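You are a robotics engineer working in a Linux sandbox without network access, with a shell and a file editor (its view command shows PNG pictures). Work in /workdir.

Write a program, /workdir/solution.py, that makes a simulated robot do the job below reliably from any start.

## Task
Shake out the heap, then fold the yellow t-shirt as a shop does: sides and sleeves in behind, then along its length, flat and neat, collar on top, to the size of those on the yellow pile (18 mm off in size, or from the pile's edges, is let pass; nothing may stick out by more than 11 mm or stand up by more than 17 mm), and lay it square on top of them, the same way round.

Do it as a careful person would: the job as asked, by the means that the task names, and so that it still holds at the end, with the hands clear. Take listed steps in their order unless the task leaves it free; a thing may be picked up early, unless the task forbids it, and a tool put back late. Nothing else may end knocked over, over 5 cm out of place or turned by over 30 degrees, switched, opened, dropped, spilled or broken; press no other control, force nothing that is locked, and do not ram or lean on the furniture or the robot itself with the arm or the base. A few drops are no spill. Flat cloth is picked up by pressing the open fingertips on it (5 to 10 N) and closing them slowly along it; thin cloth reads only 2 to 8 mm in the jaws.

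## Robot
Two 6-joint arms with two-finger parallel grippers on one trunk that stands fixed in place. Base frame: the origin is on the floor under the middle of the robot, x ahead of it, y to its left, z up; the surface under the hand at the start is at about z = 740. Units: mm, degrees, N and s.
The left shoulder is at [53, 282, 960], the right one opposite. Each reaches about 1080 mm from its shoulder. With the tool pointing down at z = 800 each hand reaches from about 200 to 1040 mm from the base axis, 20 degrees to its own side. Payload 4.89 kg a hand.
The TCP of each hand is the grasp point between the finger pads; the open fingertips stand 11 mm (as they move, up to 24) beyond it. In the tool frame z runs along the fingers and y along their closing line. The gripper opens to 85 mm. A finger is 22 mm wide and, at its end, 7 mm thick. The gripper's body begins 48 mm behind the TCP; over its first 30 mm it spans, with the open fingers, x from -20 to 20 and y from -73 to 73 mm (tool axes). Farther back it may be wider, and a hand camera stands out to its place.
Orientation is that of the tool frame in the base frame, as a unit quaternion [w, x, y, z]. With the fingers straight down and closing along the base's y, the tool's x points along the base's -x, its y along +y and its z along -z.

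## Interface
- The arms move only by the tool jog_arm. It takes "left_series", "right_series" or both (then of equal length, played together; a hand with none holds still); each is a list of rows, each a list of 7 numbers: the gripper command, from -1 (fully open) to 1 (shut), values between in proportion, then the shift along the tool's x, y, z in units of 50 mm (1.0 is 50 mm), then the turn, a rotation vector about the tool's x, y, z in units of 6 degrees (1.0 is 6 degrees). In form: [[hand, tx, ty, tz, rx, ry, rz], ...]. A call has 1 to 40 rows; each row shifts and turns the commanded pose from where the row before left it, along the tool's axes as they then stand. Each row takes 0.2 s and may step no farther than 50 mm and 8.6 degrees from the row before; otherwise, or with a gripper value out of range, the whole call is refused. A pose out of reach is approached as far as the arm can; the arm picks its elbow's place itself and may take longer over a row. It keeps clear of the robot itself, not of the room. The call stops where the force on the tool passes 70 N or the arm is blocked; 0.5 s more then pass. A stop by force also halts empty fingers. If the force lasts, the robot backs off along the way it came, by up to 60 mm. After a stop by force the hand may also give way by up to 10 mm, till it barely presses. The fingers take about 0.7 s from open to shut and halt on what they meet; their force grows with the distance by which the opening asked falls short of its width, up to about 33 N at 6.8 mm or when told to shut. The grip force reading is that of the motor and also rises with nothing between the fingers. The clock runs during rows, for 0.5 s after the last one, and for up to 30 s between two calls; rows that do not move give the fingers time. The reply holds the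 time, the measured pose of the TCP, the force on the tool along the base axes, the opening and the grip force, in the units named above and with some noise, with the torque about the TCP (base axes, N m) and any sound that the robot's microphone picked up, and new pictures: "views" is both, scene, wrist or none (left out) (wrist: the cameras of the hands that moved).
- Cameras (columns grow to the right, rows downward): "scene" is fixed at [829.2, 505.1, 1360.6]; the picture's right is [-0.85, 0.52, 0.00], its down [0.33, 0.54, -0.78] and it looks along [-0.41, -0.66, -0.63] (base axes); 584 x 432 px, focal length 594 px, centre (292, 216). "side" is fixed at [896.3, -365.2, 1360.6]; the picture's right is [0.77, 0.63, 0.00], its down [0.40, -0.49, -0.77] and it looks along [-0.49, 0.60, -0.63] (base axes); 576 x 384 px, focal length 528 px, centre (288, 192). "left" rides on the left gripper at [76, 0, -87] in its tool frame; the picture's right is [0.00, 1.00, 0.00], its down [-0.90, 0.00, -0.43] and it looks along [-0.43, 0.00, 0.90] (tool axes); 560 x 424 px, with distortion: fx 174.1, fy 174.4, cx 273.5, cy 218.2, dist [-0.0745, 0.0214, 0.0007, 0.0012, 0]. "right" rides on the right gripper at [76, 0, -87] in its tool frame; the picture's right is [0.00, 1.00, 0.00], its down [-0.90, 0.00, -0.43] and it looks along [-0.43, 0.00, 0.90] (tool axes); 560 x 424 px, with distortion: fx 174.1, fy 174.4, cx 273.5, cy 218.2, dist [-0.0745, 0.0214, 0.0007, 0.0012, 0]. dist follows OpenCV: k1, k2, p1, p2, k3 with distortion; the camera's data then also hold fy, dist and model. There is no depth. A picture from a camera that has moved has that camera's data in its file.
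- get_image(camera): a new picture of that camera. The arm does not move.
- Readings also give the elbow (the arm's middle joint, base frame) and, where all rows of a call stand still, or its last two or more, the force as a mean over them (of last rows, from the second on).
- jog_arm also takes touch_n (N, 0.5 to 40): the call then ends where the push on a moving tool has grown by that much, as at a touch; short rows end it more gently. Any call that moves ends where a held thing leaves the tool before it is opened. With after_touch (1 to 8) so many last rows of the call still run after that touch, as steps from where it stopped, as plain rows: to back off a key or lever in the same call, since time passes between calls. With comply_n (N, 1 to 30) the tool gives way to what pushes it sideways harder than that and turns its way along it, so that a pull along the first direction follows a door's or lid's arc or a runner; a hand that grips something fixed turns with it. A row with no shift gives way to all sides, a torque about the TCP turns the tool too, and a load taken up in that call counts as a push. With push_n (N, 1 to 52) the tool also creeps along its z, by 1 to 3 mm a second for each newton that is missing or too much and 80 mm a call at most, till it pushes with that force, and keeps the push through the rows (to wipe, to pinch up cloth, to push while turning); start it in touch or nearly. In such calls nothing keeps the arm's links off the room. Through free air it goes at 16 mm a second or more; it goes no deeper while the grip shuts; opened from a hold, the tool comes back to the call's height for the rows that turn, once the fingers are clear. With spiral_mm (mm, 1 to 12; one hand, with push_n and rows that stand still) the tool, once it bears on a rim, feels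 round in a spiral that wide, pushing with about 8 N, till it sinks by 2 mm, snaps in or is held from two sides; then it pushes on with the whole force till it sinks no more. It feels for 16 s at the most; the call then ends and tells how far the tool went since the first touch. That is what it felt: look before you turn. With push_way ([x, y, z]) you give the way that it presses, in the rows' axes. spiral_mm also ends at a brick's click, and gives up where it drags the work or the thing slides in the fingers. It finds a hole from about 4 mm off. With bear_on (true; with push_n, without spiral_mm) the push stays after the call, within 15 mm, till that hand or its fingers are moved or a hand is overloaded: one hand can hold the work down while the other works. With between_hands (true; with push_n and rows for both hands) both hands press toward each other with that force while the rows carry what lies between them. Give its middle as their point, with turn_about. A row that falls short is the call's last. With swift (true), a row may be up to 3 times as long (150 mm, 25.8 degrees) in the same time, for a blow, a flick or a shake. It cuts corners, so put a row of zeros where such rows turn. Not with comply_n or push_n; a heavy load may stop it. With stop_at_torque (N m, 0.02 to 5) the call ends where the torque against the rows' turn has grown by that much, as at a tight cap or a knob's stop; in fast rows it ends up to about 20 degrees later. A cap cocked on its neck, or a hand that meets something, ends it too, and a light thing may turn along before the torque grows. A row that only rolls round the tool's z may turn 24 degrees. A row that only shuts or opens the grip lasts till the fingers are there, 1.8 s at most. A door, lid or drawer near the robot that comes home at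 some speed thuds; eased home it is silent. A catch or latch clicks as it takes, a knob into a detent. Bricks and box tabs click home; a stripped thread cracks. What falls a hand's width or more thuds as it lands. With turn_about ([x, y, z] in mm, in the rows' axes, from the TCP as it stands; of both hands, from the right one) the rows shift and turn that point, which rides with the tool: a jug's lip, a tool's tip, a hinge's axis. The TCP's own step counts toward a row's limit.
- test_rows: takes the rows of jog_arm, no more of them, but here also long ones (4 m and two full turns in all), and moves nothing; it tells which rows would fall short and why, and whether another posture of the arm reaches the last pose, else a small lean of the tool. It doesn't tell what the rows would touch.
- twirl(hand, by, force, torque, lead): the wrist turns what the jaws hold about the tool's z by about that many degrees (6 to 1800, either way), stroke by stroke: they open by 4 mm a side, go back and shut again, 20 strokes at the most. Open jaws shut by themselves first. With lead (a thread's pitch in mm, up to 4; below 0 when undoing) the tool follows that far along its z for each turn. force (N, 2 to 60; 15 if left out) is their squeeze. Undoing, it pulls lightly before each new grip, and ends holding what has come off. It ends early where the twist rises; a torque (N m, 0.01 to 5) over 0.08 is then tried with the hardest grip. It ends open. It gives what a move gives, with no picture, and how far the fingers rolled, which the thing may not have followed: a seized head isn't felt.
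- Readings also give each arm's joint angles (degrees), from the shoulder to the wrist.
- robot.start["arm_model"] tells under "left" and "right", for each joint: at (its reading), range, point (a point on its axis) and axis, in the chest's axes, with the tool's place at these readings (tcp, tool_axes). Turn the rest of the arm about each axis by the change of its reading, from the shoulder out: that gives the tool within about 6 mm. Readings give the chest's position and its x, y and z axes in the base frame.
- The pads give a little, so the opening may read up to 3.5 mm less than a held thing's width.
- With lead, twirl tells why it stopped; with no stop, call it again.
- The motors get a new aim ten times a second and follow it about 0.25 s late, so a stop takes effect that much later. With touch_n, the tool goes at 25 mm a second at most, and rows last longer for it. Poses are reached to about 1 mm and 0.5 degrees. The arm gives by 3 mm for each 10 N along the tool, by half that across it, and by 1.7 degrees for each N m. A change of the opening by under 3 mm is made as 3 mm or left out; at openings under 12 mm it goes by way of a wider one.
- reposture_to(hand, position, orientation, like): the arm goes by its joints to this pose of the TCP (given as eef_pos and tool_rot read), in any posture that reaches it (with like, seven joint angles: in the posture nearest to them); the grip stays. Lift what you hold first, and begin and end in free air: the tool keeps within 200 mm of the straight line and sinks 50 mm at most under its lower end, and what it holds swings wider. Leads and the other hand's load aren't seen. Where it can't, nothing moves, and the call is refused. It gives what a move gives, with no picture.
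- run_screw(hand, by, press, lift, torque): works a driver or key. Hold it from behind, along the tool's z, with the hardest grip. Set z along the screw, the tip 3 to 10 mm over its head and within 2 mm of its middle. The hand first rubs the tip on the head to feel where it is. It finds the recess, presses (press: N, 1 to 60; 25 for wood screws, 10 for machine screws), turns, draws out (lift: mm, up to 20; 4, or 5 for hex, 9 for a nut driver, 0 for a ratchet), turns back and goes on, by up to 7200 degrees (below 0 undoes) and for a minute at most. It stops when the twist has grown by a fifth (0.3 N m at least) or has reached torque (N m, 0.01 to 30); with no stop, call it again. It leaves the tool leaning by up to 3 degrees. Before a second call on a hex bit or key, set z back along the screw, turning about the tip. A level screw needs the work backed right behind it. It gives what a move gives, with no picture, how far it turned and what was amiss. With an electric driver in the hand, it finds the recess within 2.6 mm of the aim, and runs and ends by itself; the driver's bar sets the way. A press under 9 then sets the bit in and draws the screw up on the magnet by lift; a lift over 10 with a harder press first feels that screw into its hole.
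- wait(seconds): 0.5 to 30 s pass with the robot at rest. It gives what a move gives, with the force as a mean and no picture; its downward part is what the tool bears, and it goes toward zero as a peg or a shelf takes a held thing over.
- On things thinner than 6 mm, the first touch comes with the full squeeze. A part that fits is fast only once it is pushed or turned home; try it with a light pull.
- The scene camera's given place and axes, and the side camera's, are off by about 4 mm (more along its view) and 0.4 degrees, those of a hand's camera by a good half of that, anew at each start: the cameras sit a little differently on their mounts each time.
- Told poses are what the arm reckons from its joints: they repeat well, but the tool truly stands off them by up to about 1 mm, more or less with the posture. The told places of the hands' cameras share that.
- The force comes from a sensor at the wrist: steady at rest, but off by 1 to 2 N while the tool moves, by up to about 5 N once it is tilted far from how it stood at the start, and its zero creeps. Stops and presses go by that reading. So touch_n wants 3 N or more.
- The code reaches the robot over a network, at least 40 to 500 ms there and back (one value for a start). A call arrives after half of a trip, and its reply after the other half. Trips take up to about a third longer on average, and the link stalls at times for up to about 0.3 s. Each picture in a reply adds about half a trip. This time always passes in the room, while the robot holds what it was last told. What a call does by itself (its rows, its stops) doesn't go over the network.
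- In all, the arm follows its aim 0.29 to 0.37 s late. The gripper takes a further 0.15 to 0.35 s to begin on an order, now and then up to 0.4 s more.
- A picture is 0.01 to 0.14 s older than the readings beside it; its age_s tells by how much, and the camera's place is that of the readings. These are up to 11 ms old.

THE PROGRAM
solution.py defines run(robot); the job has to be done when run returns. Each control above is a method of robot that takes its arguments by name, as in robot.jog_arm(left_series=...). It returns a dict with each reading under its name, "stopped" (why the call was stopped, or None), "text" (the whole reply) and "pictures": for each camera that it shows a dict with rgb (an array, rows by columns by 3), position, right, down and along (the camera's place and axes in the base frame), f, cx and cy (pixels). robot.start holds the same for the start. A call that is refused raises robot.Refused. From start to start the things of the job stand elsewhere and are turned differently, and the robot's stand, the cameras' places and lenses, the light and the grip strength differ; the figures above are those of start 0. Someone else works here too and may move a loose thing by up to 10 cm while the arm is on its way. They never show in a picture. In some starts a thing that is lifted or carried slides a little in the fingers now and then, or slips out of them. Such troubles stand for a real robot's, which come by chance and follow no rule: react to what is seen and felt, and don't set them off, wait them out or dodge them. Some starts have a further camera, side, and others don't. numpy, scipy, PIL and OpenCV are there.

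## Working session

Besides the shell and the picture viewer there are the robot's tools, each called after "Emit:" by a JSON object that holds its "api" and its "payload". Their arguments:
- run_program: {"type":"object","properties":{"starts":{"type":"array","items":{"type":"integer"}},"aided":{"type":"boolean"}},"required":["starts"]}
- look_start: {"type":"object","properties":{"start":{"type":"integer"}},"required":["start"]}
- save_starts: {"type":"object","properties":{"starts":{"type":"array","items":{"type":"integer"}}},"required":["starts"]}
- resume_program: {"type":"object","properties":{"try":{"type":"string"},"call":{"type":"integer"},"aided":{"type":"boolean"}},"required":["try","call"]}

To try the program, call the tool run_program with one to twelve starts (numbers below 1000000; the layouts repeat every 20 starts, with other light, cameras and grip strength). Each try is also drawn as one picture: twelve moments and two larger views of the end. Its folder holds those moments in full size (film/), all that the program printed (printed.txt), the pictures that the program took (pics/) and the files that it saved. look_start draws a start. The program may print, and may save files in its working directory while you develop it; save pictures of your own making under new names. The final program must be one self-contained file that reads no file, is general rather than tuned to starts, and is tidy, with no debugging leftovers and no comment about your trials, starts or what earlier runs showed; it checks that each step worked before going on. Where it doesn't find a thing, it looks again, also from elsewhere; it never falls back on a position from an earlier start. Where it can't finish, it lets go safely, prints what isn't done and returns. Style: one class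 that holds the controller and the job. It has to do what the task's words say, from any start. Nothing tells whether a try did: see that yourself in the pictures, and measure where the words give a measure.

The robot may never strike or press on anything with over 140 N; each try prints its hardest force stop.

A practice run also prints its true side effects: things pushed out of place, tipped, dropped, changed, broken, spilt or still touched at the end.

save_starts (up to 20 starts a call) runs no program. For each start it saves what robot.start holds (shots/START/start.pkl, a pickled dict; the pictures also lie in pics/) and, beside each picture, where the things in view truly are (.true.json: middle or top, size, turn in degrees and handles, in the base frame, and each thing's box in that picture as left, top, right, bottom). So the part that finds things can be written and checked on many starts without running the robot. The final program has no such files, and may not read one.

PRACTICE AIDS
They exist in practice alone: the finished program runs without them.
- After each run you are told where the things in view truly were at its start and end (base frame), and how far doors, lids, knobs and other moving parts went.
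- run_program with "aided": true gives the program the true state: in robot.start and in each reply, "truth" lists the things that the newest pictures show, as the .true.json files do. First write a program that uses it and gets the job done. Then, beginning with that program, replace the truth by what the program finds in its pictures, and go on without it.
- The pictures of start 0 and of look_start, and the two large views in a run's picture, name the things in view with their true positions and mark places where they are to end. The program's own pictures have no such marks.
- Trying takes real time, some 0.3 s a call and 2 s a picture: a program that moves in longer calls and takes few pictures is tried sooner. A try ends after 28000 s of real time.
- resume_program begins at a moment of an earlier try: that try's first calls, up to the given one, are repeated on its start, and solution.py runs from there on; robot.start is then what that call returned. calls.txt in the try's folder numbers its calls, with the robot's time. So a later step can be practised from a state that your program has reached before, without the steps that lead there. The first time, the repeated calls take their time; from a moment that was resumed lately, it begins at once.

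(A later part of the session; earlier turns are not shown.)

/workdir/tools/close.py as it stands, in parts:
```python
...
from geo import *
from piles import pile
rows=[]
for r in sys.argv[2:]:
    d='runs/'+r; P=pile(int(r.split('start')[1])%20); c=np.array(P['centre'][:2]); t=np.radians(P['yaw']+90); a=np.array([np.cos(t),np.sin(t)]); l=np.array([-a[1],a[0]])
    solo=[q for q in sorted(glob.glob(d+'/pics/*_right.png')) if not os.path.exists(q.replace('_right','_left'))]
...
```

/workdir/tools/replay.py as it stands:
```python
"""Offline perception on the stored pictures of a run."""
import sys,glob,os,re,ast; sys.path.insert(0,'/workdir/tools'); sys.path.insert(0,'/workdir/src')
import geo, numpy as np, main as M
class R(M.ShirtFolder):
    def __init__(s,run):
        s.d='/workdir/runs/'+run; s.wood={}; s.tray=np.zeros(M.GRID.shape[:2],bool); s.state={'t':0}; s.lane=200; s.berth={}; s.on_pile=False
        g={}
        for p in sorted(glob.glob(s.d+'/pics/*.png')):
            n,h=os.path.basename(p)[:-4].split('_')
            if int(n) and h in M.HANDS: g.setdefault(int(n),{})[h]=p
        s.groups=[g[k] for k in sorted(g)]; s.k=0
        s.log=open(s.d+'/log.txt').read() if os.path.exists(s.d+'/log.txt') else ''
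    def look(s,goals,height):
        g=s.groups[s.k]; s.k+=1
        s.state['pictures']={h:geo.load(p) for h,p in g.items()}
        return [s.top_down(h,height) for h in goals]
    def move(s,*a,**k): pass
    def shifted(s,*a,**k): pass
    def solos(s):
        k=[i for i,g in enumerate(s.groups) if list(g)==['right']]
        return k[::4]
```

Emit:
{"api": "run_program", "payload": {"starts": [152,153,154,155,156,157,158,159,160,162,167,171], "aided": false}}

```text
start 152: the program ran to its end; ended at 334 s after 90 calls; force stops 0; side effects: none; picture: runs/030_start152/film.png
truly, at the start (base frame, mm): yellow t-shirt middle [509.0, 40.0, 775.0], its own corners (two of the hem, then the upper outer ends) [[590.0, 35.0, 742.0], [514.0, 17.0, 741.0], [492.0, 138.0, 741.0], [570.0, -33.0, 744.0]], the middle of its top edge [418.0, 93.0, 741.0], 17% lying open; folded yellow t-shirt middle [509.0, -353.0, 775.0], turned -77.0 degrees; folded yellow t-shirt middle [519.0, -341.0, 754.0], turned -80.0 degrees; t-shirt tray middle [513.0, -349.0, 746.0], turned -78.0 degrees
truly, at the end (base frame, mm): yellow t-shirt middle [495.0, -359.0, 797.0], its own corners (two of the hem, then the upper outer ends) [[571.0, -302.0, 791.0], [576.0, -394.0, 787.0], [538.0, -317.0, 800.0], [535.0, -373.0, 800.0]], the middle of its top edge [629.0, -325.0, 777.0], 30% lying open; folded yellow t-shirt middle [506.0, -354.0, 775.0], turned -77.0 degrees; folded yellow t-shirt middle [517.0, -341.0, 754.0], turned -79.0 degrees; t-shirt tray middle [513.0, -349.0, 746.0], turned -78.0 degrees
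The shirt lies folded on the pile.

start 153: the program ran to its end; ended at 316 s after 90 calls; force stops 0; side effects: none; picture: runs/030_start153/film.png
truly, at the start (base frame, mm): yellow t-shirt middle [559.0, 140.0, 775.0], its own corners (two of the hem, then the upper outer ends) [[640.0, 136.0, 742.0], [564.0, 117.0, 741.0], [542.0, 238.0, 741.0], [620.0, 67.0, 744.0]], the middle of its top edge [468.0, 193.0, 741.0], 17% lying open; folded yellow t-shirt middle [562.0, -199.0, 775.0], turned -98.0 degrees; folded yellow t-shirt middle [571.0, -204.0, 754.0], turned -101.0 degrees; t-shirt tray middle [567.0, -198.0, 746.0], turned -99.0 degrees
truly, at the end (base frame, mm): yellow t-shirt middle [540.0, -198.0, 798.0], its own corners (two of the hem, then the upper outer ends) [[659.0, -152.0, 792.0], [633.0, -263.0, 791.0], [588.0, -170.0, 800.0], [542.0, -226.0, 807.0]], the middle of its top edge [669.0, -210.0, 787.0], 28% lying open; folded yellow t-shirt middle [560.0, -199.0, 775.0], turned -98.0 degrees; folded yellow t-shirt middle [570.0, -204.0, 754.0], turned -101.0 degrees; t-shirt tray middle [567.0, -198.0, 746.0], turned -99.0 degrees
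The shirt lies folded on the pile.

start 154: the program ran to its end; ended at 289 s after 79 calls; force stops 0; side effects: none; picture: runs/030_start154/film.png
truly, at the start (base frame, mm): yellow t-shirt middle [559.0, 140.0, 775.0], its own corners (two of the hem, then the upper outer ends) [[640.0, 135.0, 742.0], [564.0, 117.0, 741.0], [542.0, 238.0, 741.0], [620.0, 67.0, 744.0]], the middle of its top edge [468.0, 193.0, 741.0], 17% lying open; folded yellow t-shirt middle [555.0, -209.0, 775.0], turned -113.0 degrees; folded yellow t-shirt middle [565.0, -206.0, 754.0], turned -115.0 degrees; t-shirt tray middle [561.0, -209.0, 746.0], turned -114.0 degrees
truly, at the end (base frame, mm): yellow t-shirt middle [550.0, -213.0, 796.0], its own corners (two of the hem, then the upper outer ends) [[661.0, -185.0, 788.0], [617.0, -302.0, 787.0], [607.0, -207.0, 790.0], [565.0, -256.0, 802.0]], the middle of its top edge [672.0, -266.0, 780.0], 30% lying open; folded yellow t-shirt middle [556.0, -215.0, 775.0], turned -111.0 degrees; folded yellow t-shirt middle [564.0, -207.0, 754.0], turned -115.0 degrees; t-shirt tray middle [561.0, -209.0, 746.0], turned -114.0 degrees
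The shirt lies folded on the pile.

start 155: the program ran to its end; ended at 663 s after 179 calls; force stops 0; side effects: none; picture: runs/030_start155/film.png
truly, at the start (base frame, mm): yellow t-shirt middle [459.0, 90.0, 775.0], its own corners (two of the hem, then the upper outer ends) [[540.0, 85.0, 742.0], [464.0, 67.0, 741.0], [442.0, 188.0, 741.0], [520.0, 17.0, 744.0]], the middle of its top edge [368.0, 143.0, 741.0], 17% lying open; folded yellow t-shirt middle [457.0, -290.0, 775.0], turned -88.0 degrees; folded yellow t-shirt middle [466.0, -285.0, 754.0], turned -91.0 degrees; t-shirt tray middle [462.0, -287.0, 746.0], turned -90.0 degrees
truly, at the end (base frame, mm): yellow t-shirt middle [442.0, -291.0, 798.0], its own corners (two of the hem, then the upper outer ends) [[544.0, -232.0, 791.0], [531.0, -333.0, 787.0], [468.0, -264.0, 797.0], [466.0, -322.0, 803.0]], the middle of its top edge [569.0, -273.0, 787.0], 28% lying open; folded yellow t-shirt middle [452.0, -291.0, 775.0], turned -88.0 degrees; folded yellow t-shirt middle [461.0, -286.0, 754.0], turned -91.0 degrees; t-shirt tray middle [462.0, -287.0, 746.0], turned -90.0 degrees
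The shirt lies folded on the pile.

start 156: the program ran to its end; ended at 414 s after 112 calls; force stops 0; side effects: none; picture: runs/030_start156/film.png
truly, at the start (base frame, mm): yellow t-shirt middle [627.0, 60.0, 775.0], its own corners (two of the hem, then the upper outer ends) [[546.0, 65.0, 742.0], [622.0, 83.0, 741.0], [644.0, -38.0, 741.0], [566.0, 133.0, 744.0]], the middle of its top edge [718.0, 7.0, 741.0], 17% lying open; folded yellow t-shirt middle [599.0, -388.0, 775.0], turned -102.0 degrees; folded yellow t-shirt middle [608.0, -391.0, 754.0], turned -104.0 degrees; t-shirt tray middle [605.0, -387.0, 746.0], turned -103.0 degrees
truly, at the end (base frame, mm): yellow t-shirt middle [596.0, -382.0, 796.0], its own corners (two of the hem, then the upper outer ends) [[707.0, -349.0, 790.0], [673.0, -444.0, 790.0], [642.0, -367.0, 797.0], [628.0, -428.0, 799.0]], the middle of its top edge [726.0, -399.0, 774.0], 30% lying open; folded yellow t-shirt middle [597.0, -388.0, 775.0], turned -102.0 degrees; folded yellow t-shirt middle [607.0, -391.0, 754.0], turned -104.0 degrees; t-shirt tray middle [604.0, -387.0, 746.0], turned -103.0 degrees
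The shirt lies folded on the pile.

start 157: the program ran to its end; ended at 303 s after 79 calls; force stops 0; side effects: none; picture: runs/030_start157/film.png
truly, at the start (base frame, mm): yellow t-shirt middle [459.0, 90.0, 775.0], its own corners (two of the hem, then the upper outer ends) [[540.0, 85.0, 742.0], [464.0, 67.0, 741.0], [442.0, 188.0, 741.0], [520.0, 17.0, 744.0]], the middle of its top edge [368.0, 143.0, 741.0], 17% lying open; folded yellow t-shirt middle [465.0, -268.0, 775.0], turned -83.0 degrees; folded yellow t-shirt middle [477.0, -258.0, 754.0], turned -85.0 degrees; t-shirt tray middle [470.0, -265.0, 746.0], turned -84.0 degrees
truly, at the end (base frame, mm): yellow t-shirt middle [452.0, -268.0, 796.0], its own corners (two of the hem, then the upper outer ends) [[554.0, -205.0, 790.0], [555.0, -300.0, 793.0], [487.0, -235.0, 790.0], [475.0, -292.0, 804.0]], the middle of its top edge [584.0, -252.0, 782.0], 29% lying open; folded yellow t-shirt middle [461.0, -269.0, 775.0], turned -82.0 degrees; folded yellow t-shirt middle [473.0, -258.0, 754.0], turned -85.0 degrees; t-shirt tray middle [470.0, -265.0, 746.0], turned -84.0 degrees
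The shirt lies folded on the pile.

start 158: the program ran to its end; ended at 1111 s after 288 calls; force stops 0; side effects: none; picture: runs/030_start158/film.png
truly, at the start (base frame, mm): yellow t-shirt middle [527.0, 160.0, 775.0], its own corners (two of the hem, then the upper outer ends) [[446.0, 165.0, 742.0], [522.0, 183.0, 741.0], [544.0, 62.0, 741.0], [466.0, 233.0, 744.0]], the middle of its top edge [618.0, 107.0, 741.0], 17% lying open; folded yellow t-shirt middle [517.0, -237.0, 775.0], turned -80.0 degrees; folded yellow t-shirt middle [528.0, -224.0, 754.0], turned -82.0 degrees; t-shirt tray middle [522.0, -233.0, 746.0], turned -81.0 degrees
truly, at the end (base frame, mm): yellow t-shirt middle [499.0, -227.0, 796.0], its own corners (two of the hem, then the upper outer ends) [[582.0, -153.0, 787.0], [589.0, -269.0, 792.0], [567.0, -214.0, 789.0], [521.0, -246.0, 801.0]], the middle of its top edge [630.0, -184.0, 784.0], 31% lying open; folded yellow t-shirt middle [517.0, -237.0, 775.0], turned -80.0 degrees; folded yellow t-shirt middle [528.0, -224.0, 754.0], turned -82.0 degrees; t-shirt tray middle [522.0, -233.0, 746.0], turned -81.0 degrees
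Beginning again: the shirt does not reach the edges of the pile.
The shirt lies folded on the pile.

start 159: the program ran to its end; ended at 501 s after 130 calls; force stops 0; side effects: none; picture: runs/030_start159/film.png
truly, at the start (base frame, mm): yellow t-shirt middle [609.0, 40.0, 775.0], its own corners (two of the hem, then the upper outer ends) [[690.0, 35.0, 742.0], [614.0, 17.0, 741.0], [592.0, 138.0, 741.0], [670.0, -33.0, 744.0]], the middle of its top edge [518.0, 93.0, 741.0], 17% lying open; folded yellow t-shirt middle [618.0, -325.0, 775.0], turned -102.0 degrees; folded yellow t-shirt middle [628.0, -328.0, 754.0], turned -104.0 degrees; t-shirt tray middle [624.0, -323.0, 746.0], turned -103.0 degrees
truly, at the end (base frame, mm): yellow t-shirt middle [612.0, -319.0, 797.0], its own corners (two of the hem, then the upper outer ends) [[724.0, -287.0, 787.0], [680.0, -377.0, 793.0], [647.0, -309.0, 792.0], [643.0, -359.0, 806.0]], the middle of its top edge [740.0, -352.0, 777.0], 29% lying open; folded yellow t-shirt middle [617.0, -325.0, 775.0], turned -102.0 degrees; folded yellow t-shirt middle [626.0, -328.0, 754.0], turned -104.0 degrees; t-shirt tray middle [624.0, -323.0, 746.0], turned -103.0 degrees
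Setback: the sides are not folded straight.
The shirt lies folded on the pile.

start 160: the program ran to its end; ended at 450 s after 114 calls; force stops 0; side effects: none; picture: runs/030_start160/film.png
truly, at the start (base frame, mm): yellow t-shirt middle [477.0, 110.0, 775.0], its own corners (two of the hem, then the upper outer ends) [[396.0, 115.0, 742.0], [472.0, 133.0, 741.0], [494.0, 12.0, 741.0], [416.0, 183.0, 744.0]], the middle of its top edge [568.0, 57.0, 741.0], 17% lying open; folded yellow t-shirt middle [452.0, -319.0, 775.0], turned -102.0 degrees; folded yellow t-shirt middle [462.0, -322.0, 754.0], turned -105.0 degrees; t-shirt tray middle [458.0, -317.0, 746.0], turned -103.0 degrees
truly, at the end (base frame, mm): yellow t-shirt middle [437.0, -318.0, 796.0], its own corners (two of the hem, then the upper outer ends) [[558.0, -265.0, 789.0], [538.0, -397.0, 789.0], [480.0, -284.0, 797.0], [462.0, -353.0, 799.0]], the middle of its top edge [561.0, -354.0, 787.0], 30% lying open; folded yellow t-shirt middle [447.0, -318.0, 775.0], turned -101.0 degrees; folded yellow t-shirt middle [457.0, -322.0, 754.0], turned -104.0 degrees; t-shirt tray middle [458.0, -317.0, 746.0], turned -103.0 degrees
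The shirt lies folded on the pile.

start 162: the program ran to its end; ended at 331 s after 90 calls; force stops 0; side effects: none; picture: runs/030_start162/film.png
truly, at the start (base frame, mm): yellow t-shirt middle [609.0, 140.0, 775.0], its own corners (two of the hem, then the upper outer ends) [[690.0, 135.0, 742.0], [614.0, 117.0, 741.0], [592.0, 238.0, 741.0], [670.0, 67.0, 744.0]], the middle of its top edge [518.0, 193.0, 741.0], 17% lying open; folded yellow t-shirt middle [607.0, -213.0, 775.0], turned -110.0 degrees; folded yellow t-shirt middle [617.0, -211.0, 754.0], turned -112.0 degrees; t-shirt tray middle [613.0, -212.0, 746.0], turned -111.0 degrees
truly, at the end (base frame, mm): yellow t-shirt middle [603.0, -205.0, 795.0], its own corners (two of the hem, then the upper outer ends) [[726.0, -169.0, 789.0], [683.0, -291.0, 787.0], [648.0, -206.0, 792.0], [619.0, -237.0, 796.0]], the middle of its top edge [728.0, -241.0, 777.0], 29% lying open; folded yellow t-shirt middle [604.0, -212.0, 775.0], turned -110.0 degrees; folded yellow t-shirt middle [615.0, -210.0, 754.0], turned -112.0 degrees; t-shirt tray middle [613.0, -212.0, 746.0], turned -111.0 degrees
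The shirt lies folded on the pile.

start 167: the program ran to its end; ended at 449 s after 113 calls; force stops 0; side effects: none; picture: runs/030_start167/film.png
truly, at the start (base frame, mm): yellow t-shirt middle [509.0, 40.0, 775.0], its own corners (two of the hem, then the upper outer ends) [[590.0, 35.0, 742.0], [514.0, 17.0, 741.0], [492.0, 138.0, 741.0], [570.0, -33.0, 744.0]], the middle of its top edge [418.0, 93.0, 741.0], 17% lying open; folded yellow t-shirt middle [487.0, -304.0, 775.0], turned -105.0 degrees; folded yellow t-shirt middle [497.0, -305.0, 754.0], turned -108.0 degrees; t-shirt tray middle [493.0, -303.0, 746.0], turned -107.0 degrees
truly, at the end (base frame, mm): yellow t-shirt middle [471.0, -306.0, 797.0], its own corners (two of the hem, then the upper outer ends) [[575.0, -297.0, 795.0], [538.0, -389.0, 787.0], [522.0, -288.0, 796.0], [499.0, -336.0, 803.0]], the middle of its top edge [600.0, -344.0, 786.0], 30% lying open; folded yellow t-shirt middle [486.0, -304.0, 775.0], turned -105.0 degrees; folded yellow t-shirt middle [495.0, -304.0, 754.0], turned -108.0 degrees; t-shirt tray middle [493.0, -303.0, 746.0], turned -107.0 degrees
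The shirt lies folded on the pile.

start 171: the program ran to its end; ended at 751 s after 183 calls; force stops 0; side effects: none; picture: runs/030_start171/film.png
truly, at the start (base frame, mm): yellow t-shirt middle [459.0, 40.0, 775.0], its own corners (two of the hem, then the upper outer ends) [[540.0, 35.0, 742.0], [464.0, 17.0, 741.0], [442.0, 138.0, 741.0], [520.0, -33.0, 744.0]], the middle of its top edge [368.0, 93.0, 741.0], 17% lying open; folded yellow t-shirt middle [436.0, -336.0, 775.0], turned -74.0 degrees; folded yellow t-shirt middle [445.0, -323.0, 754.0], turned -77.0 degrees; t-shirt tray middle [440.0, -332.0, 746.0], turned -76.0 degrees
truly, at the end (base frame, mm): yellow t-shirt middle [429.0, -336.0, 796.0], its own corners (two of the hem, then the upper outer ends) [[481.0, -270.0, 788.0], [533.0, -381.0, 790.0], [476.0, -298.0, 799.0], [475.0, -336.0, 797.0]], the middle of its top edge [553.0, -297.0, 766.0], 31% lying open; folded yellow t-shirt middle [429.0, -338.0, 775.0], turned -73.0 degrees; folded yellow t-shirt middle [439.0, -325.0, 754.0], turned -76.0 degrees; t-shirt tray middle [439.0, -333.0, 746.0], turned -75.0 degrees
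The shirt lies folded on the pile.
```

```bash
cd /workdir && cat runs/030_start158/printed.txt; cat > tools/ends.py <<'EOF'
END={140:(450,-319,-102),141:(462,-292,-114),142:(605,-212,-109),143:(584,-292,-110),144:(563,-413,-83),145:(534,-290,-80),146:(562,-319,-69),147:(487,-304,-105),148:(558,-364,-64),149:(509,-320,-101),150:(587,-333,-70),151:(428,-339,-74),
152:(506,-354,-77),153:(560,-199,-98),154:(556,-215,-111),155:(452,-291,-88),156:(597,-388,-102),157:(461,-269,-82),158:(517,-237,-80),159:(617,-325,-102),160:(447,-318,-101),162:(604,-212,-110),167:(486,-304,-105),171:(429,-338,-73)}
def end(n): x,y,t=END[n]; return {'centre':[x,y,775],'yaw':t}
EOF
sed -i "s/^from piles import pile/from ends import end/; s/P=pile(int(r.split('start')\[1\])%20)/P=end(int(r.split('start')[1]))/" tools/close.py
python tools/close.py tmp/c1.png 030_start152 030_start153 030_start154 030_start155; python tools/close.py tmp/c2.png 030_start156 030_start157 030_start158 030_start159; python tools/close.py tmp/c3.png 030_start160 030_start162 030_start167 030_start171
python tools/final.py tmp/f1.png runs/030_start1{52,53,54,55,56,57} 2>/dev/null; python tools/final.py tmp/f1.png 030_start1{52,53,54,55,56,57};  python tools/final.py tmp/f2.png 030_start1{58,59,60,62,67,71}; cd tools; python lays.py 030; python prof.py 030
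```

```text
Beginning again: the shirt does not reach the edges of the pile.
The shirt lies folded on the pile.
030_start152 median 25 p90 33 p99 45
030_start153 median 20 p90 27 p99 47
030_start154 median 24 p90 30 p99 51
030_start155 median 22 p90 32 p99 54
030_start156 median 20 p90 27 p99 54
030_start157 median 20 p90 26 p99 51
030_start158 median 21 p90 29 p99 54
030_start159 median 19 p90 26 p99 52
030_start160 median 17 p90 25 p99 54
030_start162 median 24 p90 30 p99 54
030_start167 median 20 p90 27 p99 48
030_start171 median 23 p90 30 p99 53
030_start152  [ 507. -353.] t  12 rim [ 6. -3. 13.  7.] across [-0. -5.  5.  6.] rect [-2. -5.] 0.5 L244 W212 logo [ 24. -12.]
030_start153  [ 561. -201.] t  -7 rim [ 1. -1. 12.  6.] across [-5. -3.  5. -1.] rect [-5. -2.] -1.5 L231 W198 logo [  7. -11.]
030_start154  [ 557. -217.] t -22 rim [ 7. -2.  8.  8.] across [-1. -8.  1.  8.] rect [-1. -6.] -2.4 L238 W209 logo [ 23. -17.]
030_start155  [ 455. -290.] t   2 rim [-0.  3. 11.  7.] across [-5. -0.  4.  5.] rect [-5. -1.] 5.3 L232 W202 logo [ 12. -14.]
030_start156  [ 598. -390.] t -12 rim [13. 12.  4.  0.] across [ 4.  6. -3. -4.] rect [3. 4.] 0.7 L233 W210 logo [28.  3.]
030_start157  [ 463. -262.] t   7 rim [ 5. -2. 14.  7.] across [-3. -2.  7.  3.] rect [-4. -1.] -2.4 L240 W205 logo [17. -1.]
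030_start158  [ 516. -231.] t  10 rim [ 2. 12. 14.  1.] across [  2.   9.   6. -12.] rect [-2. 10.] 1.3 L244 W206 logo [11.  1.]
030_start158  [ 515. -231.] t  10 rim [13. 13. 14.  1.] across [  5.   9.   6. -10.] rect [-0.  9.] -2.5 L249 W205 logo [18. 17.]
030_start159  [ 618. -320.] t -11 rim [10.  2.  8.  0.] across [-1.  1.  0. -5.] rect [-0.  4.] -1.0 L234 W202 logo [25. -3.]
030_start160  [ 451. -319.] t -11 rim [-1. -0. 11. 12.] across [-5. -3.  3.  9.] rect [-4. -5.] -1.7 L232 W211 logo [  9. -17.]
030_start162  [ 609. -210.] t -19 rim [9. 3. 7. 1.] across [ 1.  4.  0. -0.] rect [0. 2.] -0.4 L239 W211 logo [24. -2.]
030_start167  [ 484. -305.] t -15 rim [ 6. -2. 14. 13.] across [-2. -9.  5.  8.] rect [-4. -9.] -0.4 L236 W206 logo [ 16. -17.]
030_start171  [ 439. -334.] t  15 rim [ 3. 11. 11.  7.] across [-6.  2.  3.  7.] rect [-3. -4.] 2.5 L233 W217 logo [29. -7.]
030_start152  strip [202. 204. 204. 204. 194. 190. 188.] packet [214. 210. 212. 218.] L242 pile [205. 211. 213. 212.] L244 pileW 212
030_start153  strip [207. 207. 204. 206. 194. 190. 179.] packet [206. 210. 207. 208.] L230 pile [189. 194. 199. 198.] L231 pileW 205
030_start154  strip [205. 208. 206. 205. 201. 198. 189.] packet [206. 208. 212. 207.] L238 pile [211. 213. 207. 200.] L238 pileW 212
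030_start155  strip [203. 205. 202. 200. 191. 183. 179.] packet [204. 206. 206. 204.] L235 pile [199. 202. 203. 200.] L232 pileW 209
030_start156  strip [204. 206. 201. 200. 198. 188. 183.] packet [206. 206. 204. 200.] L241 pile [209. 213. 208. 199.] L233 pileW 210
030_start157  strip [200. 202. 198. 198. 198. 194. 188.] packet [204. 206. 206. 206.] L235 pile [208. 206. 205. 199.] L240 pileW 209
030_start158  strip [202. 200. 194. 192. 188. 182. 174.] packet [212. 210. 208. 202.] L231 pile [206. 210. 206. 198.] L244 pileW 212
030_start158  strip [202. 206. 207. 206. 206. 196. 194.] packet [214. 216. 219. 208.] L235 pile [197. 204. 207. 206.] L249 pileW 212
030_start159  strip [195. 195. 190. 193. 189. 180. 177.] packet [200. 199. 200. 202.] L235 pile [200. 204. 202. 195.] L234 pileW 208
030_start160  strip [210. 210. 207. 208. 200. 194. 190.] packet [209. 212. 214. 207.] L235 pile [213. 214. 209. 202.] L232 pileW 208
030_start162  strip [209. 207. 202. 197. 191. 180. 174.] packet [209. 211. 209. 210.] L232 pile [214. 214. 209. 201.] L239 pileW 211
030_start167  strip [204. 206. 203. 193. 182. 172. 173.] packet [212. 214. 210. 208.] L232 pile [203. 204. 207. 195.] L236 pileW 208
030_start171  strip [204. 205. 202. 202. 201. 194. 192.] packet [204. 206. 205. 201.] L243 pile [221. 222. 214. 201.] L233 pileW 212
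[204. 205. 202. 200. 195. 188. 183. 208. 209. 209. 206. 206. 208. 207.
 200. 236. 237.]
[3.7 3.8 4.9 5.2 6.3 7.5 7.2 4.2 4.2 4.7 4.7 7.9 6.7 3.9 4.3 3.9 5.4]
```

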